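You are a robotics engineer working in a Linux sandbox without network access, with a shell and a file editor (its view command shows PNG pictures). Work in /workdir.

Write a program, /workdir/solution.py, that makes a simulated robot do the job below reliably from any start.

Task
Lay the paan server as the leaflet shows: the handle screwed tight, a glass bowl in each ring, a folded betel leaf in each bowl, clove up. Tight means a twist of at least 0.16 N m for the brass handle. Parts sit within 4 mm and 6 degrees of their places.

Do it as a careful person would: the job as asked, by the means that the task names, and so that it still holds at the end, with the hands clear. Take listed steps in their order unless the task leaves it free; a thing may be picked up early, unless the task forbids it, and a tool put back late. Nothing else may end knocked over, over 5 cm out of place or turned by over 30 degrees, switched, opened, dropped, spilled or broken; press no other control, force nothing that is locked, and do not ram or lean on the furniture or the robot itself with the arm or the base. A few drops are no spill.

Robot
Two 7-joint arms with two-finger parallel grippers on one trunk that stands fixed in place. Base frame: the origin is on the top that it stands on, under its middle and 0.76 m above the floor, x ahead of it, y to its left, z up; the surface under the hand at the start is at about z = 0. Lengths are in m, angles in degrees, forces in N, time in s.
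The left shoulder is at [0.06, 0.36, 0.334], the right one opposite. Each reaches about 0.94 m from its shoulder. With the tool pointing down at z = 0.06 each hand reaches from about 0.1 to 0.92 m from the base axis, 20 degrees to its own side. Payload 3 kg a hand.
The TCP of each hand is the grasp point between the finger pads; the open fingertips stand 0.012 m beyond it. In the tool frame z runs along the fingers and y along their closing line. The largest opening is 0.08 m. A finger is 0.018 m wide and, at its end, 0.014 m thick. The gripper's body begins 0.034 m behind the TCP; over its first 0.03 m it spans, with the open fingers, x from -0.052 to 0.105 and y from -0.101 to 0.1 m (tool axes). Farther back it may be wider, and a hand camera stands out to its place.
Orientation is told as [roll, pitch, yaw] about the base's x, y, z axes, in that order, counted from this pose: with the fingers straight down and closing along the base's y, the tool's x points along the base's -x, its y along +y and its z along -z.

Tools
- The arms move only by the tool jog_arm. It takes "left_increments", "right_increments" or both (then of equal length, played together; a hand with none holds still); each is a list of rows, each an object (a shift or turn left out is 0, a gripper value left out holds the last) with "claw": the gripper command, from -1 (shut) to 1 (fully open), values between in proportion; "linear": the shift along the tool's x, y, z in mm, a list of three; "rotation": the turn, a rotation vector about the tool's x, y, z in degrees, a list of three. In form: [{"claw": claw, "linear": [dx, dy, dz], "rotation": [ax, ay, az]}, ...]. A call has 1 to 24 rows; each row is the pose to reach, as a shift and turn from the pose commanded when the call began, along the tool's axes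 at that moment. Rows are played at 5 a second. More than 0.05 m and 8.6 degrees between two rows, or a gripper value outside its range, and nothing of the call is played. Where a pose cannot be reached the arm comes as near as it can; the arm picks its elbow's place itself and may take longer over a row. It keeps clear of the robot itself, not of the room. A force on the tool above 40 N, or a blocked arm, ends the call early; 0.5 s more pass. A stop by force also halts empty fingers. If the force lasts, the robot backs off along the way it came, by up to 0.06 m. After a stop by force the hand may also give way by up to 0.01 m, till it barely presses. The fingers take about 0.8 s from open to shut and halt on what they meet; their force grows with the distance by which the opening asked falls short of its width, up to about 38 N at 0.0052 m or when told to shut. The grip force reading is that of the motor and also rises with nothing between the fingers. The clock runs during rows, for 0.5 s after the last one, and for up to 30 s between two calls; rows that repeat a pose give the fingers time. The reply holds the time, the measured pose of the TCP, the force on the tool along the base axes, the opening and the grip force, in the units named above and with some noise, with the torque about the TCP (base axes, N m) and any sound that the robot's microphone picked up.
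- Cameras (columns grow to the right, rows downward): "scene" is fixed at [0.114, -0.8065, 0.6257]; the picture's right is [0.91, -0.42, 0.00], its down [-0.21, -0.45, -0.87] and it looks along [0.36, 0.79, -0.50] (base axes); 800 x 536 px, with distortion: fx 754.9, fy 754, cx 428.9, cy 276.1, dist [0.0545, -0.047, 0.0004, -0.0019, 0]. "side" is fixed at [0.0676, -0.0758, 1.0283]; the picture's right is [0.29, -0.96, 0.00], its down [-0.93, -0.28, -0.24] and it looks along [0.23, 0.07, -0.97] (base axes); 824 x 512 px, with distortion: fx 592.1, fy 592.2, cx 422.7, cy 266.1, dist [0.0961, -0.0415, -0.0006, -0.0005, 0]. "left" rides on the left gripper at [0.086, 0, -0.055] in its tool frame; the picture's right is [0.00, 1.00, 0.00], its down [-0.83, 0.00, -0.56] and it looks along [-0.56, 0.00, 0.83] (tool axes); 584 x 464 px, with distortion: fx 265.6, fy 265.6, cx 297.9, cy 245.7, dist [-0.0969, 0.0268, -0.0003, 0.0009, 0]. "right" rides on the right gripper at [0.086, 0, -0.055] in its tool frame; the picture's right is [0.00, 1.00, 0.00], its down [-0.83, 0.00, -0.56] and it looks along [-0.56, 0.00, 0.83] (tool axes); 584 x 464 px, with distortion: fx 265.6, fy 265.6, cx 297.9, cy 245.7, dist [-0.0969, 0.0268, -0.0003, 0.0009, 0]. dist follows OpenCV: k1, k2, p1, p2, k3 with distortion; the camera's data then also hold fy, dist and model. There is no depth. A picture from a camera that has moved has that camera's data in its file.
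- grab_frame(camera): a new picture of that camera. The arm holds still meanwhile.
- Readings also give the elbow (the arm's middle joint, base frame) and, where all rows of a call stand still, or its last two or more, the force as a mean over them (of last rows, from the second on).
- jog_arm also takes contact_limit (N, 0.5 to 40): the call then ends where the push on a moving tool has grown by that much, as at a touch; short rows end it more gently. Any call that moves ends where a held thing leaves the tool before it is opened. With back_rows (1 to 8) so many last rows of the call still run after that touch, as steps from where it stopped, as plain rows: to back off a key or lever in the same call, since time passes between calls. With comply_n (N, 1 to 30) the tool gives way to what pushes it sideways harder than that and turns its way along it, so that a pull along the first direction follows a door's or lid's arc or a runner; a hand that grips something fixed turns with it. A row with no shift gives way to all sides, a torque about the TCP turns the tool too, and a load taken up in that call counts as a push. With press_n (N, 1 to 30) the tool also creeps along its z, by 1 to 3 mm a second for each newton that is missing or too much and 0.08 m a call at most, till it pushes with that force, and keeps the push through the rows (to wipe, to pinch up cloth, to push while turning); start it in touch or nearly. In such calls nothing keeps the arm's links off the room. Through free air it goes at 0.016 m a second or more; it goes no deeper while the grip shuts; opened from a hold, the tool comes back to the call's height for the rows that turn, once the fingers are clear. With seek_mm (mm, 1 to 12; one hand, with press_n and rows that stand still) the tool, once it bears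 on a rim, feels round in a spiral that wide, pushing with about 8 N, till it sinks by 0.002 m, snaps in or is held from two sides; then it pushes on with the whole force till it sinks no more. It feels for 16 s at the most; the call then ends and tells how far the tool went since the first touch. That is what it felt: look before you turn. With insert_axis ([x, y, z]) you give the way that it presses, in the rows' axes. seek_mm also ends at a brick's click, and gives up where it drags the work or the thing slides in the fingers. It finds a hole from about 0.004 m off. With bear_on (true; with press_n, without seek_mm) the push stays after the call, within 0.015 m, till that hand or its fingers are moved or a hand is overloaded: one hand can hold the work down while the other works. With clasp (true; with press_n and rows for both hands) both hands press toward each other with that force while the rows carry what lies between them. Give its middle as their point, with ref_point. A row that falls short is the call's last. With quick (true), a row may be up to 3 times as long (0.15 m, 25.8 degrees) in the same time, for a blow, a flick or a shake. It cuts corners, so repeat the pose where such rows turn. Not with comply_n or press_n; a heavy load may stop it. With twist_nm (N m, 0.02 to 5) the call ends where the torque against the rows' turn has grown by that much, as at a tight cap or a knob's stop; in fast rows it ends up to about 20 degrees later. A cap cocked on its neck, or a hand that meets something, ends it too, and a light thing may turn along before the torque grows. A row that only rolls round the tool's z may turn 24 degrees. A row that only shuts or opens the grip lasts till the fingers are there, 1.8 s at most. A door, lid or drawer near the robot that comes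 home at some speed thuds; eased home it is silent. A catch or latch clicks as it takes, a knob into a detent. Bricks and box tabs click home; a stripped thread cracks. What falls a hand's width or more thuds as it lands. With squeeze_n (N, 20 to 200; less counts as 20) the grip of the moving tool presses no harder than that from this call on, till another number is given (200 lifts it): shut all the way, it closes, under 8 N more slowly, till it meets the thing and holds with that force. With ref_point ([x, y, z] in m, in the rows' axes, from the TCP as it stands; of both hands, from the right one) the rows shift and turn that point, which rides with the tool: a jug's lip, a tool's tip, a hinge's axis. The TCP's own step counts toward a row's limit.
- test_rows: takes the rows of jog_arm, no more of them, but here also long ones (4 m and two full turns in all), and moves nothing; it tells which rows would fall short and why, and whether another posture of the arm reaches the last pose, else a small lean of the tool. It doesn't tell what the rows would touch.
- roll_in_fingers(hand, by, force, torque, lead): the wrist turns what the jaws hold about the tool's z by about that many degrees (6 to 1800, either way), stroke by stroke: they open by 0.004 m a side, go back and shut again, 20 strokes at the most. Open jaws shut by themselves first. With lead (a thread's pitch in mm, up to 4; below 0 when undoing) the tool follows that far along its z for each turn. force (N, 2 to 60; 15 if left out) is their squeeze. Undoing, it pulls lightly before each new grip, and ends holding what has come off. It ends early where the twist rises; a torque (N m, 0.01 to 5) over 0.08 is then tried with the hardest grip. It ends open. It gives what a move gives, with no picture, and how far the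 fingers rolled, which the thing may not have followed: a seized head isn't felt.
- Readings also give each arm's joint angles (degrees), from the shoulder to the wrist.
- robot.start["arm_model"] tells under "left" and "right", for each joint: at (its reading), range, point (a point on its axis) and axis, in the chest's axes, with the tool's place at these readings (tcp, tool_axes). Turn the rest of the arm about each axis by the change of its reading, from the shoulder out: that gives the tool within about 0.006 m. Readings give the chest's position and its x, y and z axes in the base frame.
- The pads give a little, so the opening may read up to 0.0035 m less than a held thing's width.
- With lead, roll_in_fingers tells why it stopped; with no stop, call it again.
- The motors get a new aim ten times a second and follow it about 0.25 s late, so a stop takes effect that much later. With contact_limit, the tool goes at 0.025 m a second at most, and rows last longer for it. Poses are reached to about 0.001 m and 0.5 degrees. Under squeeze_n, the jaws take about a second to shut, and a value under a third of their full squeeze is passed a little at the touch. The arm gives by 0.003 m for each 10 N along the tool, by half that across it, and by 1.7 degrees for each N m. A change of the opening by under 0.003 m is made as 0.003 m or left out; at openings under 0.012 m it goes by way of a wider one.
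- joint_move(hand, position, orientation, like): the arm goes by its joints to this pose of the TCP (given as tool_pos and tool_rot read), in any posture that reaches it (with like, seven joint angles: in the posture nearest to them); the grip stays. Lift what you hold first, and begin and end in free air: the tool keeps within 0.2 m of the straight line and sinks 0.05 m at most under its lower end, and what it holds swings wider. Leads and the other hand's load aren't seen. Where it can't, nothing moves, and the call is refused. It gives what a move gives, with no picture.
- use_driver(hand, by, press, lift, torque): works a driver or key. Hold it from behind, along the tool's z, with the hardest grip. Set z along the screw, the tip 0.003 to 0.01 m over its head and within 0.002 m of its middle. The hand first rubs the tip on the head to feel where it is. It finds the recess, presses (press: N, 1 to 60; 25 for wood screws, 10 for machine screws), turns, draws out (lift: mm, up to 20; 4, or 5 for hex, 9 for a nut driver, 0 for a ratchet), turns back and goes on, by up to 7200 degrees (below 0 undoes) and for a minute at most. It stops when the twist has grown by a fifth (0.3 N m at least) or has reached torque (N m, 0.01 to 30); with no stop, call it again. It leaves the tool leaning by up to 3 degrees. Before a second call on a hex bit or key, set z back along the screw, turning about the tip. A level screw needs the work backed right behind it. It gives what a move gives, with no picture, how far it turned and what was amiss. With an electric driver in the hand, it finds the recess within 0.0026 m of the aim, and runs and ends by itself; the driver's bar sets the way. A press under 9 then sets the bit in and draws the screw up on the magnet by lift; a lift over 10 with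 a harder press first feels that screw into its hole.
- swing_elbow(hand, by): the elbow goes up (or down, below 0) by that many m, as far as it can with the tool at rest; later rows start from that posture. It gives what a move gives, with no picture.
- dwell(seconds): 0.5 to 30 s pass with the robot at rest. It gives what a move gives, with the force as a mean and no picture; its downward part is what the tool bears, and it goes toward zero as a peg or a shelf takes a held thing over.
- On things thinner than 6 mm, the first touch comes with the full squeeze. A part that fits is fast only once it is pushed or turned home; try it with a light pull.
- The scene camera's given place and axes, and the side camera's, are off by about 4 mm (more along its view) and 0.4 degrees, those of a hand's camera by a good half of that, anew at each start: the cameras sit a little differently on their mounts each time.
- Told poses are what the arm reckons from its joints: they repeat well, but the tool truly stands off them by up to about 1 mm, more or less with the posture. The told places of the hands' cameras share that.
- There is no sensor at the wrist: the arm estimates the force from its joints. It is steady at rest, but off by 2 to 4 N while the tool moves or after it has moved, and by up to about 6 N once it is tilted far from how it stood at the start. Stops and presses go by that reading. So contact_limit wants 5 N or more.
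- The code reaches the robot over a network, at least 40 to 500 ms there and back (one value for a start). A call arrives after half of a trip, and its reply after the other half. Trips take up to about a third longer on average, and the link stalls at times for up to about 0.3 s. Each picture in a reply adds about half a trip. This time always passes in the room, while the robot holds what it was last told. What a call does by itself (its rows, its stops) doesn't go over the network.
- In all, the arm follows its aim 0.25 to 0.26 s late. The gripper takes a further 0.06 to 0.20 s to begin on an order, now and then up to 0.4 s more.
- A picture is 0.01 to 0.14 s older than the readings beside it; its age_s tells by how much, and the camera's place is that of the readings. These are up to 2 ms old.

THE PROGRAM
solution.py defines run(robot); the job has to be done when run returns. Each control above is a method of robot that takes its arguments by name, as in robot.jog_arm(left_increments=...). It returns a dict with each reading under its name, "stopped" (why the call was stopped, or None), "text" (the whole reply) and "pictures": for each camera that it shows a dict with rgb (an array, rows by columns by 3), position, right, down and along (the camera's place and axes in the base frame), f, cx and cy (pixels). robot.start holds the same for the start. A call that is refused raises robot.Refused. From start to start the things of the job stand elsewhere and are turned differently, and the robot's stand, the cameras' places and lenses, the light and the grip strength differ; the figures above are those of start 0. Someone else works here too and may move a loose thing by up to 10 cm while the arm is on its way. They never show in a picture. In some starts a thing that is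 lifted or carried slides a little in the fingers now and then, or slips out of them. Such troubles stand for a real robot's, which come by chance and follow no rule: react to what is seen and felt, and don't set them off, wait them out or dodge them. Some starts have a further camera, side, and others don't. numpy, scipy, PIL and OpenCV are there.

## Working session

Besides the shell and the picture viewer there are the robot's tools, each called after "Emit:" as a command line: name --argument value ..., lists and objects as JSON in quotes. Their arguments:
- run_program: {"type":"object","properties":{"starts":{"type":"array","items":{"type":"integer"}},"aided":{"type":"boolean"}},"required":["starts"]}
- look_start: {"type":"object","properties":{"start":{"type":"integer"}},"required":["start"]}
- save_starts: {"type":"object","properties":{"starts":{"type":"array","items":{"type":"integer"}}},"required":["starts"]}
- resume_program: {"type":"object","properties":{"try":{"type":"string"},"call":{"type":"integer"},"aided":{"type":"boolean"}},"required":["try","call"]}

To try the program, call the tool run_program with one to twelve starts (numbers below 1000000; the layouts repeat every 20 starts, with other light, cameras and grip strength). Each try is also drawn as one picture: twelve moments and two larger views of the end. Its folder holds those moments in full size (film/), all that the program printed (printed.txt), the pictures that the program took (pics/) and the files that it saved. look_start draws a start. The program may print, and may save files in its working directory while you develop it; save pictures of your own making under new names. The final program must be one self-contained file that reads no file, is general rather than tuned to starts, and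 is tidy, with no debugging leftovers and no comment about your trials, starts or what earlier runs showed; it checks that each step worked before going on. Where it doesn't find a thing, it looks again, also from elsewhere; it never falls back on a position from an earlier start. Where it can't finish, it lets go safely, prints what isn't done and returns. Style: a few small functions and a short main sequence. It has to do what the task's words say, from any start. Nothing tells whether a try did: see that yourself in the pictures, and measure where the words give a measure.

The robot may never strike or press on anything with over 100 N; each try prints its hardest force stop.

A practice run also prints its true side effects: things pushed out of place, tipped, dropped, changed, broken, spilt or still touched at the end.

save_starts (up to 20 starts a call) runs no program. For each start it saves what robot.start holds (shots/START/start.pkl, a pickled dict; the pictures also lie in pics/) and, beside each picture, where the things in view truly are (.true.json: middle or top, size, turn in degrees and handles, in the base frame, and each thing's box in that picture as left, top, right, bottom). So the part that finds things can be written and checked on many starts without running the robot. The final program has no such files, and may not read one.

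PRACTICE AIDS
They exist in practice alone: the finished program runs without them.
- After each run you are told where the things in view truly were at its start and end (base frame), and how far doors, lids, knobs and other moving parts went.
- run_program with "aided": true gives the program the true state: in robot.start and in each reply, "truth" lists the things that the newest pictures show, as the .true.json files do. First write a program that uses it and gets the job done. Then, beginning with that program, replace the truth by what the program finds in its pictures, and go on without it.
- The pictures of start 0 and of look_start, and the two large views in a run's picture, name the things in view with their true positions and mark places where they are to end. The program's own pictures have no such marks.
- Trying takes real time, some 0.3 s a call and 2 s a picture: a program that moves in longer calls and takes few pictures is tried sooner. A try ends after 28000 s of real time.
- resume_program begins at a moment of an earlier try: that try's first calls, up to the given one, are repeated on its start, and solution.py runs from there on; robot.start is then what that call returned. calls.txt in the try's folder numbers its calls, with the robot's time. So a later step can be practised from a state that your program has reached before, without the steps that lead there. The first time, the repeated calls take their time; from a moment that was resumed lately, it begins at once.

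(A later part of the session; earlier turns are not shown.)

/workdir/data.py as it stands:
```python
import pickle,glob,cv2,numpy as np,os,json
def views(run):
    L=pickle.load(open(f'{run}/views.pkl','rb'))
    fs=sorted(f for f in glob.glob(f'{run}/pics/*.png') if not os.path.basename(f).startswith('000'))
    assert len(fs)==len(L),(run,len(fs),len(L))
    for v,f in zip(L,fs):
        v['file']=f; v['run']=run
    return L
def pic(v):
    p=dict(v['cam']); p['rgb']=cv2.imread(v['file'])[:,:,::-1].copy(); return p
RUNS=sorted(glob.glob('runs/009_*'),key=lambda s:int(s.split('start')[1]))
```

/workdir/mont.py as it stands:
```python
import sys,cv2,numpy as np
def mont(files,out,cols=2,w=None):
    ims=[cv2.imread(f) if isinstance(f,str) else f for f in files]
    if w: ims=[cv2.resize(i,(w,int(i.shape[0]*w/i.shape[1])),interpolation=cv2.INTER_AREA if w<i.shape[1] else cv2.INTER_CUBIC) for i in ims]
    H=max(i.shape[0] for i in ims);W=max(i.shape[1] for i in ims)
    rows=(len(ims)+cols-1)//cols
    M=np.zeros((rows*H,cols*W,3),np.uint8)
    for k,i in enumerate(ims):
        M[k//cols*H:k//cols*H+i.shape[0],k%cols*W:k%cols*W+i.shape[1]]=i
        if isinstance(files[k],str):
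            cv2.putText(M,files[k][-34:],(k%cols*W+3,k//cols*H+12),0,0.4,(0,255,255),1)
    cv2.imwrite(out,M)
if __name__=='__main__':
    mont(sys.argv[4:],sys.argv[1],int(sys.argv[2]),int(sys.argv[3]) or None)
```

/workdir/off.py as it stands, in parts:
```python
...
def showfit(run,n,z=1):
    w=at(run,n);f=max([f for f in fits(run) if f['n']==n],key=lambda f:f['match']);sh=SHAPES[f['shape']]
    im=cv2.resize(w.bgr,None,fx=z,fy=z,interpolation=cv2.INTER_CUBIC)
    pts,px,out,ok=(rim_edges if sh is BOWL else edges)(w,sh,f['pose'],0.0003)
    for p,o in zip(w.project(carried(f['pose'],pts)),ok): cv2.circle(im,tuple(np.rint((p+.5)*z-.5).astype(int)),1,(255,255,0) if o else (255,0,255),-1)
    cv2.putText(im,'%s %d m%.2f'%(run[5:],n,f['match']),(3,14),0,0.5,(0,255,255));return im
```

```bash
cd /workdir; cat src/c_arm.py src/d_plan.py
```

```text
# ---------------------------------------------------------------- the arms

class Arm:
    """One arm with its gripper and camera."""

    MAX_CALLS = 700

    def __init__(self, robot, hand):
        self.robot, self.hand, self.calls = robot, hand, 0
        self.side = 1 if hand == "left" else -1
        self.shoulder = np.add(robot.start["chest position"],
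                               robot.start["arm_model"][hand]["point"][0])
        self.rest = tool([0.34, 0.62 * self.side, 0.36], 20 * self.side)
        self.mount, self.calibrated = np.eye(4), False
        self.read(robot.start)

    def read(self, reply):
        roll, pitch, yaw = reply[self.hand + "_tool_rot"]
        self.pose = tool(reply[self.hand + "_tool_pos"], yaw, pitch, roll)
        self.opening = reply[self.hand + "_grip_width"]
        self.squeeze = reply[self.hand + "_grasp_force"]
        self.joints = reply[self.hand + "_joint angles"]

    def call(self, name, **arguments):
        self.calls += 1
        if self.calls > self.MAX_CALLS:
            raise TimeoutError("the job takes too many moves")
        reply = getattr(self.robot, name)(**arguments)
        self.read(reply)
        return reply

    def look(self):
        picture = self.robot.grab_frame(camera=self.hand)["pictures"][self.hand]
        return View(picture, self)

    def polar(self, pose):
        """Bearing, radius and height about the shoulder, and the wrist's turn from mid range."""
        offset = pose[:2, 3] - self.shoulder[:2]
        twist = wrap(bearing(pose[:, 1]) - 90 - bearing(offset) + 45 * self.side)
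        return np.array([bearing(offset), np.linalg.norm(offset), pose[2, 3], twist])

    def strain(self, pose):
        """0 for a pose well within the arm's reach, 1 at its limit."""
        along = pose[:3, 2]
        flange = pose[:3, 3] - 0.207 * along - self.shoulder
        axial = flange @ along
        stretch = np.hypot(np.linalg.norm(flange - axial * along) - 0.088, axial)
        twist = abs(self.polar(pose)[3])
        crowding = (0.28 - np.hypot(flange[0], flange[1] + 2 * self.shoulder[1])) / 0.14
        return max(0.0, (0.29 - stretch) / 0.06, (stretch - 0.63) / 0.07, (twist - 125) / 30, crowding)

    def hull(self, pose):
        """Points over the hand and the wrist, without the fingers."""
        flange = carried(pose, [0, 0, -0.207])
        inward = np.cross(pose[:3, 2], np.cross(self.shoulder - flange, pose[:3, 2]))
        return np.r_[carried(pose, HAND), WRIST + flange + 0.088 * inward / np.linalg.norm(inward)]

    def path(self, poses, step=0.035, angle=7.0):
        """Short steps through the poses, round the shoulder and within the wrist's range."""
        steps = []
        for a, b in zip(poses, poses[1:]):
            first, change = self.polar(a), self.polar(b) - self.polar(a)
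            swing = change[0] + change[3]
            lean = Rotation.from_matrix((turn(swing) @ a[:3, :3]).T @ b[:3, :3]).as_rotvec()
            arc = np.radians(change[0]) * (first[1] + max(change[1], 0))
            count = int(max(np.linalg.norm([arc, change[1], change[2]]) / step,
                            (abs(swing) + np.degrees(np.linalg.norm(lean))) / angle) + 0.999)
            for part in np.arange(1, count + 1) / max(count, 1):
                around, radius, height, _ = first + part * change
                place = turn(around) @ [radius, 0, height] + self.shoulder * [1, 1, 0]
                axes = turn(part * swing) @ a[:3, :3] @ cv2.Rodrigues(part * lean)[0]
                steps.append(frame(place, axes))
        return steps

    def rows(self, poses, opening=None):
        rows = []
        for pose in poses:
            step = inverse(self.pose) @ pose
            rotation = Rotation.from_matrix(step[:3, :3]).as_rotvec(degrees=True)
            rows.append({"linear": (1000 * step[:3, 3]).tolist(), "rotation": rotation.tolist()})
            if opening is not None:
                rows[-1]["claw"] = float(np.clip(opening / 0.04 - 1, -1, 1))
        return {self.hand + "_increments": rows}

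    def reaches(self, *poses):
        steps = self.path([self.pose, *poses], 0.15, 45)
        if len(steps) > 24:
            steps = self.path([self.pose, *poses], 0.4, 100)[:24]
        try:
            return not steps or "short" not in self.robot.test_rows(**self.rows(steps))["text"]
        except self.robot.Refused:
            return False

    def move(self, *poses, step=0.035, opening=None):
        """Go through the poses; not to arrive is a setback."""
        steps = self.path([self.pose, *poses], step) or [poses[-1]]
        for start in range(0, len(steps), 24):
            stretch = steps[start:start + 24]
            stopped = self.call("jog_arm", **self.rows(stretch, opening))["stopped"]
            if stopped or not close(self.pose, stretch[-1], 0.012, 5):
                raise Setback(f"the {self.hand} hand did not get there ({stopped})")
        if not close(self.pose, poses[-1], 0.002, 1):
            self.call("jog_arm", **self.rows(poses[-1:]))

    def feel(self, pose, limit=6.0, step=0.004):
        """Go slowly toward a pose nearby; True if something was touched on the way."""
        steps = self.path([self.pose, pose], max(step, gap(self.pose, pose)[0] / 22))[:24]
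        return bool(steps and self.call("jog_arm", contact_limit=limit, **self.rows(steps))["stopped"])

    def grip(self, opening):
        self.call("jog_arm", **{self.hand + "_increments": [{"claw": opening / 0.04 - 1}]})



    def rise(self, height):
        steps = self.path([self.pose, at_least(self.pose, height)], 0.02)
        if steps:
            self.call("jog_arm", **self.rows(steps))

    def park(self):
        """Rest beside the work, with the elbow upright."""
        if not close(self.pose, self.rest, 0.02, 10):
            self.move(at_least(self.pose, 0.33), self.rest, step=0.045)
            if abs(self.joints[2]) > 15:
                self.call("joint_move", hand=self.hand, position=self.rest[:3, 3].tolist(),
                          orientation=[0, 0, 20 * self.side], like=[-43, -20, 0, 140, 0, 60, -23])


# ---------------------------------------------------------------- the table and the room to move

Plan = namedtuple("Plan", "cost arm pick put grip")


def cheapest(plans):
    return sorted(plans, key=lambda plan: plan.cost)


class Part:
    """A handle, bowl or leaf: where it last lay and, while it is held, the tool's pose on it."""

    def __init__(self, kind, pose):
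        self.kind, self.pose, self.grip = kind, pose, None

    def posts(self, pose):
        return [(*carried(pose, [0, 0, height]), radius, half) for height, radius, half in self.kind.posts]

    def hull(self, pose):
        return np.vstack([lathe((radius, -half), (radius, half), count=16) + (x, y, z)
                          for x, y, z, radius, half in self.posts(pose)])


class Table:
    """What has been seen on the table."""

    def __init__(self, arms):
        self.robot_posts = [(0.03, 0, 0, 0.06, 0.12)] + [(*arm.shoulder, 0.08, 0.35) for arm in arms]
        self.server, self.stand, self.parts, self.cups = None, np.inf, [], []

    def read(self, views):
        """Find everything anew in pictures that together show the table from above."""
        self.find_server(views)
        self.stand, middle = find_stand(views, self.server), self.server[:2, 3]
        self.cups = [place for place, _ in find_rims(views, CUP_RADIUS, CUP_HEIGHT, middle, 0.5, 0.45, 6)]
        handle = find_handle(views, middle, 0.45)
        parts = [Part(HANDLES, handle.pose)] if handle.match > 0.55 else []
        parts += [Part(LEAVES, leaf.pose) for leaf in sorted(find_leaves(views, middle, 0.45), key=lambda leaf: -leaf.match)
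                  if leaf.match > 0.7 or apart(leaf.pose, self.server) < PLATE_RADIUS]
        rims = [(score, frame([*place, foot])) for foot in (0, BOARD_TOP, PLATE_TOP)
                for place, score in find_rims(views, RIM_RADIUS, foot + RIM_HEIGHT, middle, 0.4, 0.36, 5)]
        self.parts = []
        for part in parts + [Part(BOWLS, pose) for _, pose in sorted(rims, key=lambda rim: -rim[0])]:
            if part.pose[0, 3] < self.stand and len(self.all(part.kind)) < 3 and not self.at(part.kind, part.pose):
                self.parts.append(part)

    def find_server(self, views):
        found = find_server(views, (0.33, 0.03), 0.3)
        if found.match < 0.3:
            raise Setback("the server is not in sight")
        self.server = found.pose

    def all(self, kind):
        return [part for part in self.parts if part.kind is kind]

    def at(self, kind, place, within=0.03):
        return next((part for part in self.all(kind) if apart(part.pose, place) < within), None)

    def posts(self, *skip):
        """The things in the way, as upright cylinders: middle, radius and half height."""
        posts = self.robot_posts + [(*self.server[:3, 3], PLATE_RADIUS, RING_TOP)]
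        posts += [(*place, 0, CUP_RADIUS + 0.003, CUP_HEIGHT) for place in self.cups]
        for part in self.parts:
            if part not in skip:
                posts += part.posts(part.pose)
        return np.array(posts)

    def room(self, points, posts):
        """The least distance of the points from the posts and from the leaning leaflet."""
        offsets = points[:, None] - posts[:, :3]
        beside = np.hypot(offsets[..., 0], offsets[..., 1]) - posts[:, 3]
        over = np.abs(offsets[..., 2]) - posts[:, 4]
        stand = np.maximum(self.stand + 0.25 * points[:, 2] - points[:, 0], points[:, 2] - 0.28)
        return min(np.maximum(beside, over).min(), stand.min())

    def cost(self, arm, poses, opening, posts):
        """How awkward the worst of the poses is for the arm; infinite if one does not fit."""
        strain = max(arm.strain(pose) for pose in poses)
        if strain > 1:
            return np.inf
        hand = np.vstack([arm.hull(pose) for pose in poses])
        fingers = np.vstack([carried(pose, finger_points(opening)) for pose in poses])
        room = min(self.room(np.r_[hand, fingers], posts), hand[:, 2].min() - 0.02, 4 * fingers[:, 2].min())
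        return np.inf if room < 0.001 else 2 * strain ** 2 + 6 * max(0.0, 1 - room / 0.015) ** 2

    def plans(self, arm, part, place):
        """The ways for an arm to take a part to a place, the easiest and lowest first."""
        kind, plans = part.kind, []
        around = self.posts(part), self.posts(part, self.at(BOWLS, place))
        for grip, awkward in kind.grips:
            picks, puts = [], []
            for pose, posts, ends in zip((part.pose, place), around, (picks, puts)):
                for one in (pose @ frame(axes=turn(yaw)) @ grip for yaw in kind.turns):
                    cost = self.cost(arm, [one, raised(one, 0.025)], kind.openings[0], posts)
                    ends += [(cost, arm.polar(one)[3], one)] if cost < np.inf else []
            for cost, last, put in puts:
                plans += cheapest([Plan(awkward + cost + more + (abs(first - last) + abs(first) / 3) / 250, arm, pick, put, grip)
                                   for more, first, pick in picks])[:1]
        plans, best = cheapest(plans)[:24], np.inf
        for index, plan in enumerate(plans):
            start, goal = raised(plan.pick, 0.03), raised(plan.put, kind.lift)
            way = self.route(arm, start, goal, part, plan.grip) if plan.cost < best else None
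            plans[index] = plan._replace(cost=plan.cost + (25 * (way[0] - goal)[2, 3] if way else 2))
            best = min(best, plans[index].cost)
        return cheapest(plans)

    def route(self, arm, start, goal, load=None, grip=None):
        """Corners of a clear way, or None: a low one with a load, else one above everything."""
        posts, fingers = self.posts(load), finger_points(load.kind.openings[0] if load else 0.08)

        def room(pose):
            held = [load.hull(pose @ inverse(grip))] if load else []
            return self.room(np.vstack([arm.hull(pose), carried(pose, fingers), *held]), posts)

        if close(start, goal, 0.015, 8):
            return [goal]
        lowest = max(start[2, 3], goal[2, 3], 0.0 if load else 0.2)
        needed = np.clip(min(room(at_least(end, lowest)) for end in (start, goal)) - 0.003, 0.005, 0.015)
        bends = [[]] + ([[bend] for bend in self.bends(goal, grip)] if load else [])
        for height, bend in itertools.product(lowest + np.arange(0, 0.16, 0.02), bends):
            corners = [at_least(pose, height) for pose in (start, *bend, goal)]
            if all(room(pose) > needed and (not bend or arm.strain(pose) < 0.9)
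                   for spacing in (0.07, 0.012) for pose in arm.path(corners, spacing, 400 * spacing)[::-1]):
                return corners + [goal]
        return None

    def bends(self, goal, grip):
        """Poses from which a load can come round the server's handle to its goal."""
        end = (goal @ inverse(grip))[:3, 3]
        outward = bearing(end - self.server[:3, 3])
        for swing, radius, side, follow in itertools.product((25, 55, 90), (0.095, 0.135), (1, -1), (0, 1)):
            place = self.server[:3, 3] + turn(outward + swing * side) @ [radius, 0, end[2]]
            yield frame(place, turn(swing * side * follow)) @ frame(-end) @ goal
```

```bash
cd /workdir; cat src/e_job.py src/dev.py; cat build.sh
```

```text
# ---------------------------------------------------------------- looking and carrying

class Worker:
    """Both arms at the table; one works while the other rests."""

    def __init__(self, robot):
        self.arms = [Arm(robot, "left"), Arm(robot, "right")]
        self.table, self.arm, self.load = Table(self.arms), None, None
        self.views, self.surveys, self.tight = [], 0, False

    def use(self, arm):
        """Make way for this arm; with None, both go to rest."""
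        for other in sorted(self.arms, key=lambda one: -one.side * one.pose[1, 3]):
            if other is not arm:
                other.park()
        self.arm = arm

    def travel(self, goal, opening=None):
        corners = self.table.route(self.arm, self.arm.pose, goal, self.load, self.load and self.load.grip)
        if not corners:
            raise Setback("there is no clear way for the hand")
        self.arm.move(*corners, step=0.02 if self.load else 0.04, opening=opening)

    def look_at(self, point, sides, pitches=(10, 20, 0, 30, -10), distance=0.25):
        """Pictures of a point, with the hand turned by about so many degrees from the arm's line."""
        arm, posts, views = self.arm, self.table.posts(), []
        for side in sides:
            yaw = bearing(point - arm.shoulder) + side * arm.side
            options = [(aimed(point, distance + back, yaw + more, pitch), 0.1 * rank + abs(more) / 50 + 10 * back)
                       for rank, pitch in enumerate(pitches) for more in (0, 25, -25) for back in (0, 0.05)]
            costs = [extra + self.table.cost(arm, [pose], 0.08, posts) for pose, extra in options]
            for index in np.argsort(costs)[:6]:
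                pose = options[index][0]
                if costs[index] < np.inf and arm.reaches(at_least(arm.pose, 0.2), pose):
                    self.travel(pose, 0.08)
                    views.append(arm.look())
                    break
        if not views:
            raise Setback(f"the {arm.hand} hand finds no place to look from")
        return views

    def survey(self):
        """Look over the whole table, each time from other places. The first time, fit each
        camera's true place on its hand to pictures of the server from three sides."""
        self.views, shift = [], turn(137 * self.surveys) @ [0.03, 0, 0] * (self.surveys > 0)
        self.surveys += 1
        for arm in sorted(self.arms, key=lambda one: one is not self.arm):
            self.use(arm)
            for x, y in ((0.37, 0.22), (0.44, 0.08)):
                arm.move(at_least(arm.pose, 0.33), tool([x, 0.03 + y * arm.side, 0.33] + shift, 0, 34), opening=0.08)
                self.views.append(arm.look())
            if not arm.calibrated:
                self.table.find_server(self.views[-2:])
                views = self.views[-2:] + self.look_at(carried(self.table.server, [0, 0, 0.025]), (70, 0, -70))
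                found = fit(views, SERVER, self.table.server, (30, 30, 1, 0.2, 0.2, 30), calibrate=True)
                arm.calibrated = found.match > 0.6
                if not arm.calibrated:
                    arm.mount = np.eye(4)
                    raise Setback("the pictures of the server do not agree")
        self.table.read(self.views)

    def locate(self, part, views, slack, least=0.6):
        found = fit(views, part.kind.shape, part.pose, slack)
        if found.match < least:
            raise Setback(f"the {part.kind.name} is not where it was expected")
        part.pose = found.pose

    def choose(self, part, places):
        """Settle on an arm, a grip and a place, the far ones first. Gives the grip and the part's end pose."""
        for place in sorted(places, key=lambda one: -abs(one[1, 3] - part.pose[1, 3])):
            options = [(arm, self.table.plans(arm, part, place)) for arm in self.arms]
            options = [(plans[0][0] + 0.4 * (arm is not self.arm), arm, plans) for arm, plans in options if plans]
            for _, arm, plans in sorted(options, key=lambda option: option[0]):
                self.use(arm)
                for _, _, pick, put, _ in plans[:12]:
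                    above = [at_least(pose, 0.2) for pose in (arm.pose, pick, put)]
                    if arm.reaches(above[0], above[1], pick, above[1], above[2], put):
                        grip = inverse(part.pose) @ pick
                        return grip, put @ inverse(grip)
        raise Setback(f"neither hand can get the {part.kind.name} to its place")

    def pick_up(self, part, grip, views, slack):
        """Look again from just above the part, take it and lift it."""
        arm, kind = self.arm, part.kind
        self.travel(raised(part.pose @ grip, HOVER), kind.openings[0])
        view = arm.look()
        if not close(fit([view], kind.shape, part.pose, slack).pose, part.pose, 0.008, 12):
            raise Setback(f"the {kind.name} has moved")
        self.locate(part, views + [view], slack, 0.4)
        self.locate(part, [view], np.minimum(slack, 0.5), 0.5)
        arm.move(raised(part.pose @ grip, 0.03))
        if arm.feel(part.pose @ grip) and not close(arm.pose, part.pose @ grip, 0.004, 3):
            raise Setback(f"the fingers met something beside the {kind.name}")
        arm.grip(kind.openings[1])
        self.load, part.grip = part, inverse(part.pose) @ arm.pose
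        arm.move(raised(arm.pose, 0.008), raised(arm.pose, 0.03), step=0.006)
        self.check_load()

    def check_load(self):
        """See how the part now sits in the fingers. Gives the picture."""
        part, view = self.load, self.arm.look()
        found = find_held(view.without(self.table.server) if part.kind is HANDLES else view,
                          part.kind.shape, view.tool @ inverse(part.grip))
        if found.match < 0.45 or self.arm.opening < 0.001:
            self.load = part.grip = None
            raise Setback(f"the {part.kind.name} is not in the fingers")
        part.grip = inverse(found.pose) @ view.tool
        return view

    def bring(self, place):
        """Carry the load to over a place, making up for any slip in the fingers. Gives the last picture."""
        above = self.load.kind.lift
        for _ in range(4):
            try:
                self.travel(raised(place @ self.load.grip, above))
            except Setback as setback:
                print(setback)
            view = self.check_load()
            if close(view.tool @ inverse(self.load.grip), raised(place, above), 0.003, 4):
                self.arm.move(raised(place @ self.load.grip, above))
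                return view
        raise Setback(f"the {self.load.kind.name} does not come to its place")

    def bring_to_server(self, place):
        found = fit([self.bring(place)], SERVER, self.table.server, UPRIGHT)
        if found.match < 0.2 or not close(found.pose, self.table.server, 0.006, 6):
            raise Setback("the server has moved")

    def let_go(self):
        part, self.load = self.load, None
        part.pose, part.grip = self.arm.pose @ inverse(part.grip), None
        self.arm.grip(part.kind.openings[2])

    def back_off(self):
        """Put anything still held back where it came from, and raise the hand."""
        if self.load:
            try:
                self.arm.move(raised(self.arm.pose, 0.015))
                self.check_load()
                self.bring(self.load.pose)
                self.arm.feel(self.load.pose @ self.load.grip)
            except Setback as setback:
                print(setback)
        if self.load:
            self.let_go()
        if self.arm:
            self.arm.rise(0.2)


# ---------------------------------------------------------------- the steps

def set_handle_on_stud(worker, handle):
    grip, place = worker.choose(handle, [raised(worker.table.server, THREAD_TOP)])
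    arm = worker.arm
    worker.pick_up(handle, grip, worker.views, (5, 5, 3, 2, 2, 0))
    worker.bring_to_server(place)
    arm.feel(raised(place @ handle.grip, -0.004))
    if (arm.pose @ inverse(handle.grip))[2, 3] > THREAD_TOP + 0.004:
        arm.call("jog_arm", seek_mm=5, press_n=8, insert_axis=(-arm.pose[2, :3]).tolist(), **arm.rows([arm.pose] * 3))
    if (arm.pose @ inverse(handle.grip))[2, 3] > THREAD_TOP + 0.004:
        raise Setback("the handle does not go onto its stud")
    worker.let_go()


def twist(arm, by, torque):
    """Turn the handle; True once it resists with that torque."""
    reply = arm.call("roll_in_fingers", hand=arm.hand, by=by, force=20, torque=torque, lead=THREAD_PITCH_MM)
    return "torque" in str(reply["stopped"])


def screw_on_handle(worker):
    table = worker.table
    if not table.all(HANDLES):
        raise Setback("the handle is not in sight")
    handle = table.all(HANDLES)[0]
    if apart(handle.pose, table.server) > 0.006 or tilt(handle.pose) > 20:
        worker.tight = False
        set_handle_on_stud(worker, handle)
    if worker.tight:
        return
    arm = worker.arm
    yaw = bearing(table.server[:3, 3] - arm.shoulder) - 45 * arm.side
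    square = tool(carried(table.server, [0, 0, min(handle.pose[2, 3], THREAD_TOP) + KNOB_MIDDLE]), yaw)
    worker.travel(raised(square, HOVER), 0.05)
    worker.locate(handle, [arm.look().without(table.server)], (1, 1, 3, 1, 1, 0), 0.45)
    arm.feel(square)
    if not any(twist(arm, 1800, 0.18) for _ in range(4)):
        raise Setback("the handle does not come tight")
    twist(arm, 30, 0.3)
    arm.move(raised(square, HOVER), opening=0.05)
    handle.pose = raised(table.server, HANDLE_SEAT)
    worker.locate(handle, [arm.look().without(table.server)], (0.5, 0.5, 4, 0, 0, 0), 0.45)
    if handle.pose[2, 3] > HANDLE_SEAT + 0.003:
        raise Setback("the handle is not screwed down")
    worker.tight = True


def seat_bowl(worker, bowl, seats):
    grip, place = worker.choose(bowl, seats)
    arm = worker.arm
    worker.pick_up(bowl, grip, worker.views, (5, 5, 5, 2, 2, 0))
    worker.bring_to_server(place)
    arm.feel(raised(place @ bowl.grip, -0.004))
    if (arm.pose @ inverse(bowl.grip))[2, 3] > PLATE_TOP + 0.005:
        raise Setback("the bowl does not go down into its ring")
    worker.let_go()
    arm.move(raised(arm.pose, HOVER), step=0.01)
    worker.locate(bowl, [arm.look()], (3, 3, 1, 2, 2, 0), 0.4)
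    if not close(bowl.pose, place, 0.004, 180) or tilt(bowl.pose) > 5:
        raise Setback("the bowl does not sit in its ring")


def lowest_release(place, grip, bowl):
    """The lowest pose over the leaf's place at which the opened fingers still clear the glass."""
    fingers = carried(place @ grip, finger_points(LEAVES.openings[2]))
    radii = np.linalg.norm(fingers[:, :2] - bowl.pose[:2, 3], axis=1)
    for height in np.arange(0, 0.05, 0.0005):
        if np.all(radii < np.interp(fingers[:, 2] + height - PLATE_TOP, *BOWL_INSIDE.T) + 0.001):
            break
    return raised(place, height)


def lay_leaf(worker, leaf, seats):
    table = worker.table
    reach = {arm: arm.strain(tool(leaf.pose[:3, 3], bearing(leaf.pose[:3, 3] - arm.shoulder))) for arm in worker.arms}
    worker.use(min(reach, key=lambda arm: reach[arm] - 0.3 * (arm is worker.arm)))
    views = worker.look_at(carried(leaf.pose, [0, 0, LEAF_WAIST]), (45, -45), distance=0.2)
    worker.locate(leaf, views, LYING, 0.7)
    grip, place = worker.choose(leaf, [raised(seat @ LEAF_PLACE, 0.025) for seat in seats])
    arm, bowl = worker.arm, table.at(BOWLS, place)
    worker.pick_up(leaf, grip, views, (5, 5, 4, 8, 8, 8))
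    worker.bring_to_server(place)
    place = raised(place, -0.025)
    arm.feel(lowest_release(place, leaf.grip, bowl) @ leaf.grip)
    worker.check_load()
    worker.let_go()
    arm.move(raised(arm.pose, 0.04), step=0.01)


def inspect_leaves(worker):
    table = worker.table
    for seat in ring_seats(table.server):
        leaf = table.at(LEAVES, seat)
        leaf.pose = seat @ LEAF_PLACE
        worker.locate(leaf, worker.look_at(carried(leaf.pose, [0, 0, LEAF_WAIST]), (30, -60), (22, 28)), (30, 30, 1, 6, 6, 30))


def fill(worker, kind, put):
    """Put a part of that kind into each ring that has none."""
    table = worker.table
    for _ in range(3):
        seats = ring_seats(table.server)
        placed = [table.at(kind, seat, 0.02) for seat in seats]
        loose = [part for part in table.all(kind) if part not in placed]
        if all(placed):
            return
        if not loose:
            raise Setback(f"a {kind.name} is not in sight")
        put(worker, min(loose, key=lambda part: part.pose[0, 3]), [seat for seat, part in zip(seats, placed) if not part])


def run(robot):
    worker = Worker(robot)
    for _ in range(5):
        try:
            worker.survey()
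            screw_on_handle(worker)
            fill(worker, BOWLS, seat_bowl)
            fill(worker, LEAVES, lay_leaf)
            inspect_leaves(worker)
            break
        except Setback as setback:
            print("SETBACK", setback)
            worker.back_off()
    worker.use(None)


# ---- dev only
import pickle as _pk, time as _time
_LOG=[]
class _Spy:
    def __init__(s,r): s.r=r; s.start=r.start; s.Refused=r.Refused; s.n=0; s.last=dict(r.start); s.truth=r.start.get('truth'); s.t0=_time.time()
    def __getattr__(s,name):
        f=getattr(s.r,name)
        def g(**kw):
            s.n+=1
            if s.n>900: raise SystemExit('dev call budget')
            r=f(**kw)
            if name=='grab_frame':
                import traceback
                h=kw['camera']; s.truth=r.get('truth')
                _LOG.append(dict(hand=h,call=s.n,clock=s.last['clock'],truth=r.get('truth'),pos=s.last.get(h+'_tool_pos'),rot=s.last.get(h+'_tool_rot'),opening=s.last.get(h+'_grip_width'),
                    tag=getattr(_Spy,'tag',None),stack=[x.name for x in traceback.extract_stack()[-7:-1]],cam={k:v for k,v in r['pictures'][h].items() if k!='rgb'}))
                _pk.dump(_LOG,open('views.pkl','wb'))
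            elif name=='test_rows':
                if 'short' in r['text']: print('   test:',r['text'][:230])
            else:
                s.last=r
                extra=[l for l in r['text'].split('\n') if not l.startswith(('left_','right_','chest','clock','strokes','left joints','right joints')) and 'changed by as much' not in l]
                if extra: print('   call',s.n,'t',r['clock'],str(extra)[:230])
            return r
        return g
_fit=fit
_FITS=[]
def _err(shape,P,truth):
    nm={id(LEAF):'folded betel leaf',id(BOWL):'glass serving bowl',id(HANDLE):'brass handle',id(SERVER):'paan server'}[id(shape)]
    off={id(LEAF):[0.004,0,0.0125],id(BOWL):[0,0,0.027],id(HANDLE):[0,0,0.0625],id(SERVER):[0,0,0.016]}[id(shape)]
    c=[(np.linalg.norm(d:=carried(Q:=P@frame(axes=turn(k)),off)-t['centre']),d,Q,t) for t in truth or [] if t['name']==nm for k in(0,120,240)]
    o='%s %s t%.1f'%(nm.split()[-1],np.round(P[:3,3]*1000).astype(int),tilt(P))
    if c:
        _,d,Q,t=min(c,key=lambda x:x[0]+(abs(wrap(bearing(x[2][:,0])-x[3]['yaw']))/3000 if shape is LEAF else 0))
        o+=' err %s T%s'%(np.round(d*1000,1),t['tilt'])+(' y%.1f'%wrap(bearing(Q[:,0])-t['yaw']) if shape is LEAF else '')
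    return o
def fit(views,shape,guess,slack,*a,**k):
    import sys
    f=_fit(views,shape,guess,slack,*a,**k)
    fr=sys._getframe(1);n=fr.f_code.co_name
    if n in('locate','find_held'): n=fr.f_back.f_code.co_name
    if not n.startswith('<'):
        print(' fit',_SPY.n,n,views[-1].arm.hand[0],len(views),'m%.2f'%f.match,_err(shape,f.pose,_SPY.truth))
        _FITS.append(dict(n=_SPY.n,who=n,shape=[id(x) for x in(SERVER,HANDLE,BOWL,LEAF)].index(id(shape)),guess=guess,slack=slack,pose=f.pose,match=f.match,mount=views[-1].arm.mount,hand=views[-1].arm.hand,nv=len(views)))
        _pk.dump(_FITS,open('fits.pkl','wb'))
    return f
_read=Table.read
def _r(s,views):
    t=_time.process_time();_read(s,views);print(' survey',_SPY.n,'%.1fs'%(_time.process_time()-t),'stand %.3f'%s.stand,'cups',len(s.cups),[(p.kind.name[0],*np.round(p.pose[:3,3]*1000).astype(int).tolist(),round(tilt(p.pose))) for p in s.parts])
Table.read=_r
_grip=Arm.grip
def _g(s,o,*a,**k):
    r=_grip(s,o,*a,**k);print(' grip',_SPY.n,s.hand[0],o,'->',s.opening,s.squeeze,np.round(s.pose[:3,3],4),_SPY.last[s.hand+'_tool_rot'],_SPY.last[s.hand+'_force']);return r
Arm.grip=_g
_run=run
def run(robot):
    global _SPY
    _SPY=_Spy(robot); np.set_printoptions(suppress=True); _run(_SPY); print('END calls',_SPY.n,'pics',len(_LOG),'clock',_SPY.last['clock'],'real',round(_time.time()-_SPY.t0))
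cd /workdir/src; cat a_geo.py a_shape.py b_view.py b_see.py c_arm.py d_plan.py e_job.py "$@" > ../solution.py; python3 -m py_compile ../solution.py; wc -l ../solution.py
```

```bash
cd /workdir; ls runs; cat runs/011_start22/printed.txt | cut -c1-220 | head -120; cat off.py
```

```text
002_start0
003_start0
004_start0
005_start0
006_start0
007_start0
008_start0
009_start1
009_start10
009_start12
009_start13
009_start14
009_start15
009_start19
009_start3
009_start5
009_start6
009_start7
009_start8
010_start20
010_start21
011_start21
011_start22
 fit 14 survey l 5 m0.92 server [254   5   0] t0.1 err [-0.7  0.  -0.1] T0
 fit 30 survey r 5 m0.94 server [255   5   0] t0.0 err [-0.4  0.1 -0.4] T0
 survey 30 7.0s stand 0.499 cups 6 [('h', 419, -189, 8, 0), ('l', 337, -219, 9, 11), ('l', 355, -152, 8, 4), ('l', 180, -164, 8, 2), ('b', 187, 201, 8, 0), ('b', 424, 199, 8, 0), ('b', 305, 201, 8, 0)]
 fit 33 pick_up r 1 m0.99 handle [ 420 -188    7] t0.4 err [ 0.   0.7 -1.3] T0
 fit 33 pick_up r 5 m0.97 handle [ 419 -188    9] t0.1 err [-0.5 -0.3  0.1] T0
 fit 33 pick_up r 1 m0.99 handle [ 419 -188    9] t0.1 err [-0.4 -0.2  0.1] T0
 grip 36 r 0.0 -> 0.0272 40.0 [ 0.4202 -0.1883  0.1208] [0.3, 0.0, 59.7] [0.7, -0.4, 2.9]
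 fit 38 check_load r 1 m0.94 handle [ 419 -188   39] t0.2 err [-1.  -0.3  0.9] T0
 fit 40 check_load r 1 m0.95 handle [254   5  49] t0.2 err [ 0.4 -0.7  2.1] T0
 fit 41 bring_to_server r 1 m0.87 server [254   5   0] t0.0 err [-0.6  0.1  0. ] T0
 grip 43 r 0.045 -> 0.0452 0.1 [0.2543 0.0056 0.1367] [0.2, 0.0, 99.3] [0.4, -1.5, 3.4]
 fit 45 screw_on_handle r 1 m1.00 handle [255   4  25] t0.4 err [-0.2 -0.2  0.6] T0
   call 47 t 148.7 ['fingers rolled: 1040.0']
   call 48 t 194.3 ['fingers rolled: 389.0', 'stopped: the twist at the wrist rose to the torque asked for']
   call 49 t 208.4 ['fingers rolled: 30.0']
 fit 51 screw_on_handle r 1 m1.00 handle [255   5  20] t0.0 err [-0.4 -0.   0.2] T0
 fit 54 pick_up r 1 m0.77 bowl [186 198   8] t2.5 err [-0.8 -1.3 -0.1] T0
 fit 54 pick_up r 5 m0.84 bowl [187 200   9] t0.3 err [-0.   0.2  0.8] T0
 fit 54 pick_up r 1 m0.68 bowl [187 200   9] t0.3 err [-0.2  0.1  1. ] T0
 grip 57 r 0.0 -> 0.0041 39.9 [0.2177 0.1697 0.0521] [13.0, 0.2, 45.2] [0.1, 1.2, 2.5]
 fit 59 check_load r 1 m0.77 bowl [187 201  38] t1.4 err [-1.   2.6  0.9] T1
 fit 62 check_load r 1 m0.32 bowl [227 -50  51] t3.4 err [ 3.2 -1.4  1.4] T0
SETBACK the bowl is not in the fingers
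   call 64 t 241.9 ['heard: thud']
 survey 75 7.0s stand 0.498 cups 6 [('h', 255, 5, 17, 1), ('l', 354, -153, 8, 3), ('l', 179, -164, 8, 4), ('l', 335, -220, 9, 2), ('b', 422, 199, 8, 0), ('b', 223, -52, 16, 0), ('b', 305, 200, 8, 0)]
 fit 79 pick_up l 1 m1.00 bowl [302 200   9] t3.2 err [-1.9 -0.2  1.1] T0
 fit 79 pick_up l 5 m0.82 bowl [303 200   9] t1.6 err [-1.1 -0.1  0.6] T0
 fit 79 pick_up l 1 m0.77 bowl [303 200   9] t1.8 err [-1.1 -0.2  0.7] T0
 grip 82 l 0.0 -> 0.0041 40.1 [0.3356 0.1685 0.052 ] [-13.8, -1.2, -134.9] [-2.1, -1.0, 0.7]
 fit 84 check_load l 1 m0.92 bowl [304 200  34] t1.4 err [-0.9 -0.5  1.5] T1
 fit 86 check_load l 1 m0.85 bowl [315   4  52] t1.7 err [-0.7 -0.3  1.8] T1
 fit 87 bring_to_server l 1 m0.35 server [255   5   0] t0.0 err [ 0.1 -0.2  0. ] T0
 grip 89 l 0.024 -> 0.0235 0.0 [ 0.3399 -0.0336  0.0648] [-13.6, 0.1, -150.0] [1.0, -1.9, 0.8]
 fit 91 seat_bowl l 1 m0.87 bowl [318   5  17] t0.8 err [-0.5 -0.1  1.3] T0
 fit 95 pick_up l 1 m0.88 bowl [423 200   9] t1.1 err [-0.2 -0.1  1.1] T0
 fit 95 pick_up l 5 m0.92 bowl [423 199   8] t1.0 err [ 0.1 -0.7  0.1] T0
 fit 95 pick_up l 1 m0.88 bowl [423 199   8] t1.0 err [ 0.2 -0.6  0.3] T0
 grip 98 l 0.0 -> 0.0041 40.1 [0.4339 0.2419 0.0512] [-13.6, -0.7, -15.0] [-2.0, -1.6, 1.6]
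 fit 100 check_load l 1 m0.63 bowl [420 197  35] t4.6 err [-2.3 -2.2 -2.3] T1
 fit 102 check_load l 1 m0.66 bowl [229  56  54] t7.1 err [ 1.  -1.6 -0.1] T4
 fit 104 check_load l 1 m0.52 bowl [224  60  51] t0.6 err [1.7 0.1 0.3] T2
 fit 106 check_load l 1 m0.79 bowl [224  62  52] t1.0 err [5.  4.7 2.5] T2
 fit 108 check_load l 1 m0.64 bowl [223  60  52] t0.3 err [5.4 4.6 2.6] T4
 fit 109 bring_to_server l 1 m0.56 server [255   5   0] t0.0 err [-0.4  0.5  0. ] T0
SETBACK the bowl does not go down into its ring
 fit 112 check_load l 1 m0.61 bowl [224  61  39] t0.2 err [7.  6.1 3.6] T4
 fit 115 check_load l 1 m0.72 bowl [425 200  44] t3.0 err [-4.   5.  -1.5] T9
 grip 118 l 0.024 -> 0.0238 0.1 [0.4332 0.2377 0.0521] [-14.8, -7.3, -11.2] [0.2, -1.5, 0.2]
 survey 129 6.7s stand 0.499 cups 6 [('h', 254, 5, 19, 0), ('l', 336, -220, 8, 8), ('l', 179, -164, 7, 4), ('l', 355, -152, 8, 5), ('b', 430, 193, 8, 0), ('b', 319, 5, 16, 0), ('b', 224, -52, 16, 0)]
 fit 132 pick_up r 1 m0.90 bowl [430 194  10] t0.8 err [-0.7  0.9  1.5] T0
 fit 132 pick_up r 5 m0.95 bowl [429 194   9] t0.5 err [-1.   0.5  1.1] T0
 fit 132 pick_up r 1 m0.90 bowl [429 194   9] t0.4 err [-1.   0.6  1.4] T0
 grip 135 r 0.0 -> 0.0044 40.5 [0.3921 0.2156 0.0537] [-12.3, 0.1, 59.7] [0.7, -1.2, 4.7]
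 fit 137 check_load r 1 m0.77 bowl [429 195  33] t1.4 err [ 0.2 -0.1  1.7] T2
 fit 139 check_load r 1 m0.88 bowl [224  59  50] t0.3 err [0.6 0.3 0.6] T1
 fit 140 bring_to_server r 1 m0.47 server [255   6   0] t0.0 err [-0.4  0.6  0. ] T0
 grip 142 r 0.024 -> 0.0241 0.0 [0.1797 0.0708 0.0661] [-13.5, 1.6, 74.8] [-0.8, 0.5, 3.0]
 fit 144 seat_bowl r 1 m0.75 bowl [220  57  16] t1.9 err [-2.3 -1.   0.1] T0
   call 149 t 418.7 ['left hand out of reach, approached as far as the arm can: row 6 (row 6: the arm would meet the other arm; short by 0.038 m and 0.0 degrees)']
SETBACK the left hand did not get there (None)
 survey 159 6.3s stand 0.499 cups 6 [('h', 255, 5, 18, 0), ('l', 337, -219, 9, 10), ('l', 355, -152, 8, 4), ('l', 180, -164, 8, 1), ('b', 318, 5, 16, 0), ('b', 222, 59, 16, 0), ('b', 224, -52, 16, 0)]
   call 164 t 461.8 ['left hand out of reach, approached as far as the arm can: row 6 (row 6: the arm would meet the other arm; short by 0.038 m and 0.0 degrees)']
SETBACK the left hand did not get there (None)
 survey 176 6.9s stand 0.499 cups 6 [('h', 255, 5, 19, 0), ('l', 337, -219, 9, 9), ('l', 355, -152, 8, 4), ('l', 179, -164, 7, 3), ('b', 224, -52, 16, 0), ('b', 318, 5, 16, 0), ('b', 223, 59, 16, 0)]
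   call 180 t 503.9 ['left hand out of reach, approached as far as the arm can: row 6 (row 6: the arm would meet the other arm; short by 0.038 m and 0.0 degrees)']
SETBACK the left hand did not get there (None)
END calls 182 pics 50 clock 510.8 real 684
# offline harness
import sys,types,os
from data import *
from mont import mont
for _f in ('a_geo','a_shape','b_view','b_see'):
    if os.path.exists(f'src/{_f}.py'): exec(compile(open(f'src/{_f}.py').read(),f'src/{_f}.py','exec'),globals())
_arms={}
class FakeArm:
    def __init__(s,hand): s.mount=np.eye(4); s.hand=hand
def mk(v):
    a=_arms.setdefault((v['run'],v['hand']),FakeArm(v['hand']))
    r,p,y=v['rot']; a.pose=tool(v['pos'],y,p,r); a.opening=v['opening']
    P=pic(v); w=View(P,a); w.v=v; w.bgr=P['rgb'][:,:,::-1].copy(); return w
def tr(v,name): return [t for t in v['truth'] if t['name']==name]
SERV,BOWLN,LEAFN,HANDN='paan server','glass serving bowl','folded betel leaf','brass handle'
def draw(w,shape,pose,im=None,col=(255,0,255),z=1):
    im=cv2.resize(w.bgr,None,fx=z,fy=z,interpolation=cv2.INTER_CUBIC) if im is None else im
    for p in outline(w,shape,pose)[1]: cv2.circle(im,tuple(np.rint((p+.5)*z-.5).astype(int)),1 if z>2 else 0,col,-1)
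    return im
def crop(w,im,P,half,z=1,size=320):
    c=(w.project(P)+.5)*z-.5;h=half*w.scale(np.asarray(P))*z
    M=np.array([[2*h/size,0,c[0]-h],[0,2*h/size,c[1]-h]])
    return cv2.warpAffine(im,M,(size,size),flags=cv2.INTER_LINEAR|cv2.WARP_INVERSE_MAP)
def loadcal():
    if os.path.exists('cal.pkl'):
        for k,m in pickle.load(open('cal.pkl','rb')).items(): _arms.setdefault(k,FakeArm(k[1])).mount=m
np.set_printoptions(precision=2,suppress=True,linewidth=200)
SH=None
def fits(run): return pickle.load(open(run+'/fits.pkl','rb'))
def at(run,n):
    v=[v for v in views(run) if v['call']<=n][-1]; w=mk(v)
    m=[f['mount'] for f in fits(run) if f['hand']==v['hand']]
    if m: w.arm.mount=m[-1]
    return w
SHAPES=(SERVER,HANDLE,BOWL,LEAF)
def showfit(run,n,z=1):
    w=at(run,n);f=max([f for f in fits(run) if f['n']==n],key=lambda f:f['match']);sh=SHAPES[f['shape']]
    im=cv2.resize(w.bgr,None,fx=z,fy=z,interpolation=cv2.INTER_CUBIC)
    pts,px,out,ok=(rim_edges if sh is BOWL else edges)(w,sh,f['pose'],0.0003)
    for p,o in zip(w.project(carried(f['pose'],pts)),ok): cv2.circle(im,tuple(np.rint((p+.5)*z-.5).astype(int)),1,(255,255,0) if o else (255,0,255),-1)
    cv2.putText(im,'%s %d m%.2f'%(run[5:],n,f['match']),(3,14),0,0.5,(0,255,255));return im
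```

View /workdir/start0/pics/000_scene.png

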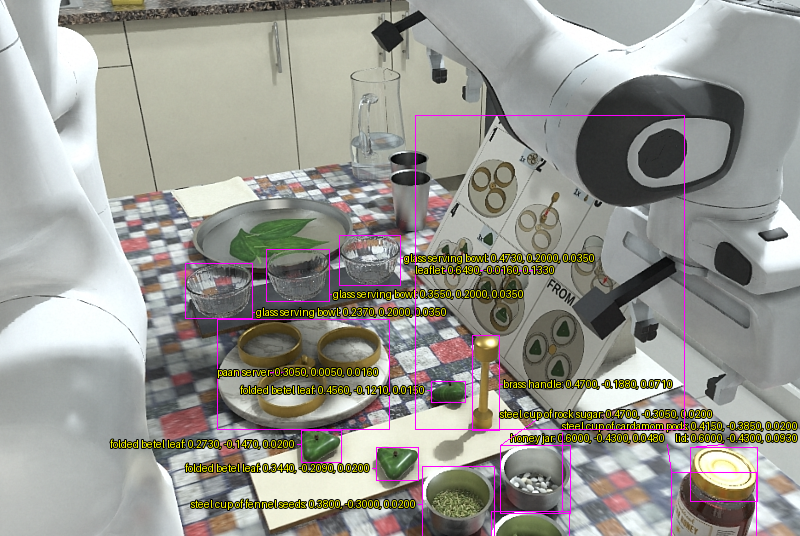

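View /workdir/start0/pics/000_side.png

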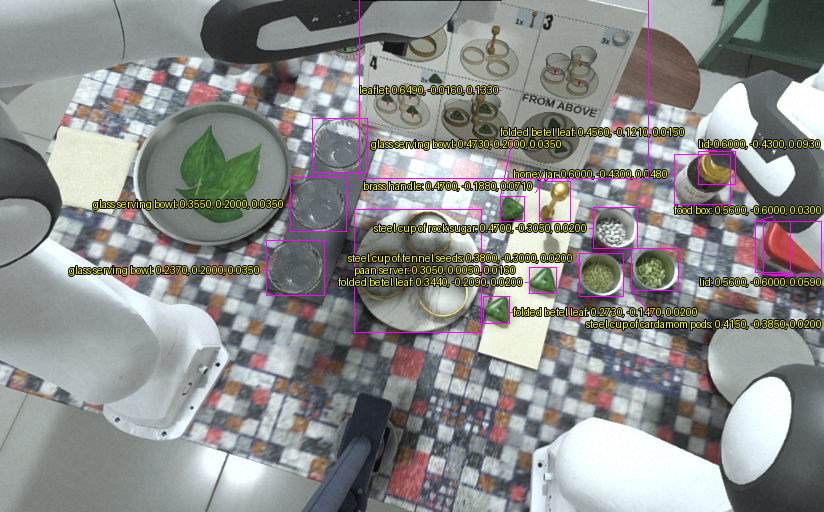

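```bash
cd /workdir; cat data.py mont.py; cat > t12.py <<'E'
from off import *
ims=[]
for run in ['runs/011_start22']:
    for n in (59,62,84,86,100,102,104,108,115):
        ims.append(showfit(run,n))
cv2.imwrite('v/a.png',np.vstack([np.hstack(ims[i:i+3]) for i in (0,3,6)]))
E
python3 t12.py
```

```text
import pickle,glob,cv2,numpy as np,os,json
def views(run):
    L=pickle.load(open(f'{run}/views.pkl','rb'))
    fs=sorted(f for f in glob.glob(f'{run}/pics/*.png') if not os.path.basename(f).startswith('000'))
    assert len(fs)==len(L),(run,len(fs),len(L))
    for v,f in zip(L,fs):
        v['file']=f; v['run']=run
    return L
def pic(v):
    p=dict(v['cam']); p['rgb']=cv2.imread(v['file'])[:,:,::-1].copy(); return p
RUNS=sorted(glob.glob('runs/009_*'),key=lambda s:int(s.split('start')[1]))
import sys,cv2,numpy as np
def mont(files,out,cols=2,w=None):
    ims=[cv2.imread(f) if isinstance(f,str) else f for f in files]
    if w: ims=[cv2.resize(i,(w,int(i.shape[0]*w/i.shape[1])),interpolation=cv2.INTER_AREA if w<i.shape[1] else cv2.INTER_CUBIC) for i in ims]
    H=max(i.shape[0] for i in ims);W=max(i.shape[1] for i in ims)
    rows=(len(ims)+cols-1)//cols
    M=np.zeros((rows*H,cols*W,3),np.uint8)
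    for k,i in enumerate(ims):
        M[k//cols*H:k//cols*H+i.shape[0],k%cols*W:k%cols*W+i.shape[1]]=i
        if isinstance(files[k],str):
            cv2.putText(M,files[k][-34:],(k%cols*W+3,k//cols*H+12),0,0.4,(0,255,255),1)
    cv2.imwrite(out,M)
if __name__=='__main__':
    mont(sys.argv[4:],sys.argv[1],int(sys.argv[2]),int(sys.argv[3]) or None)
```

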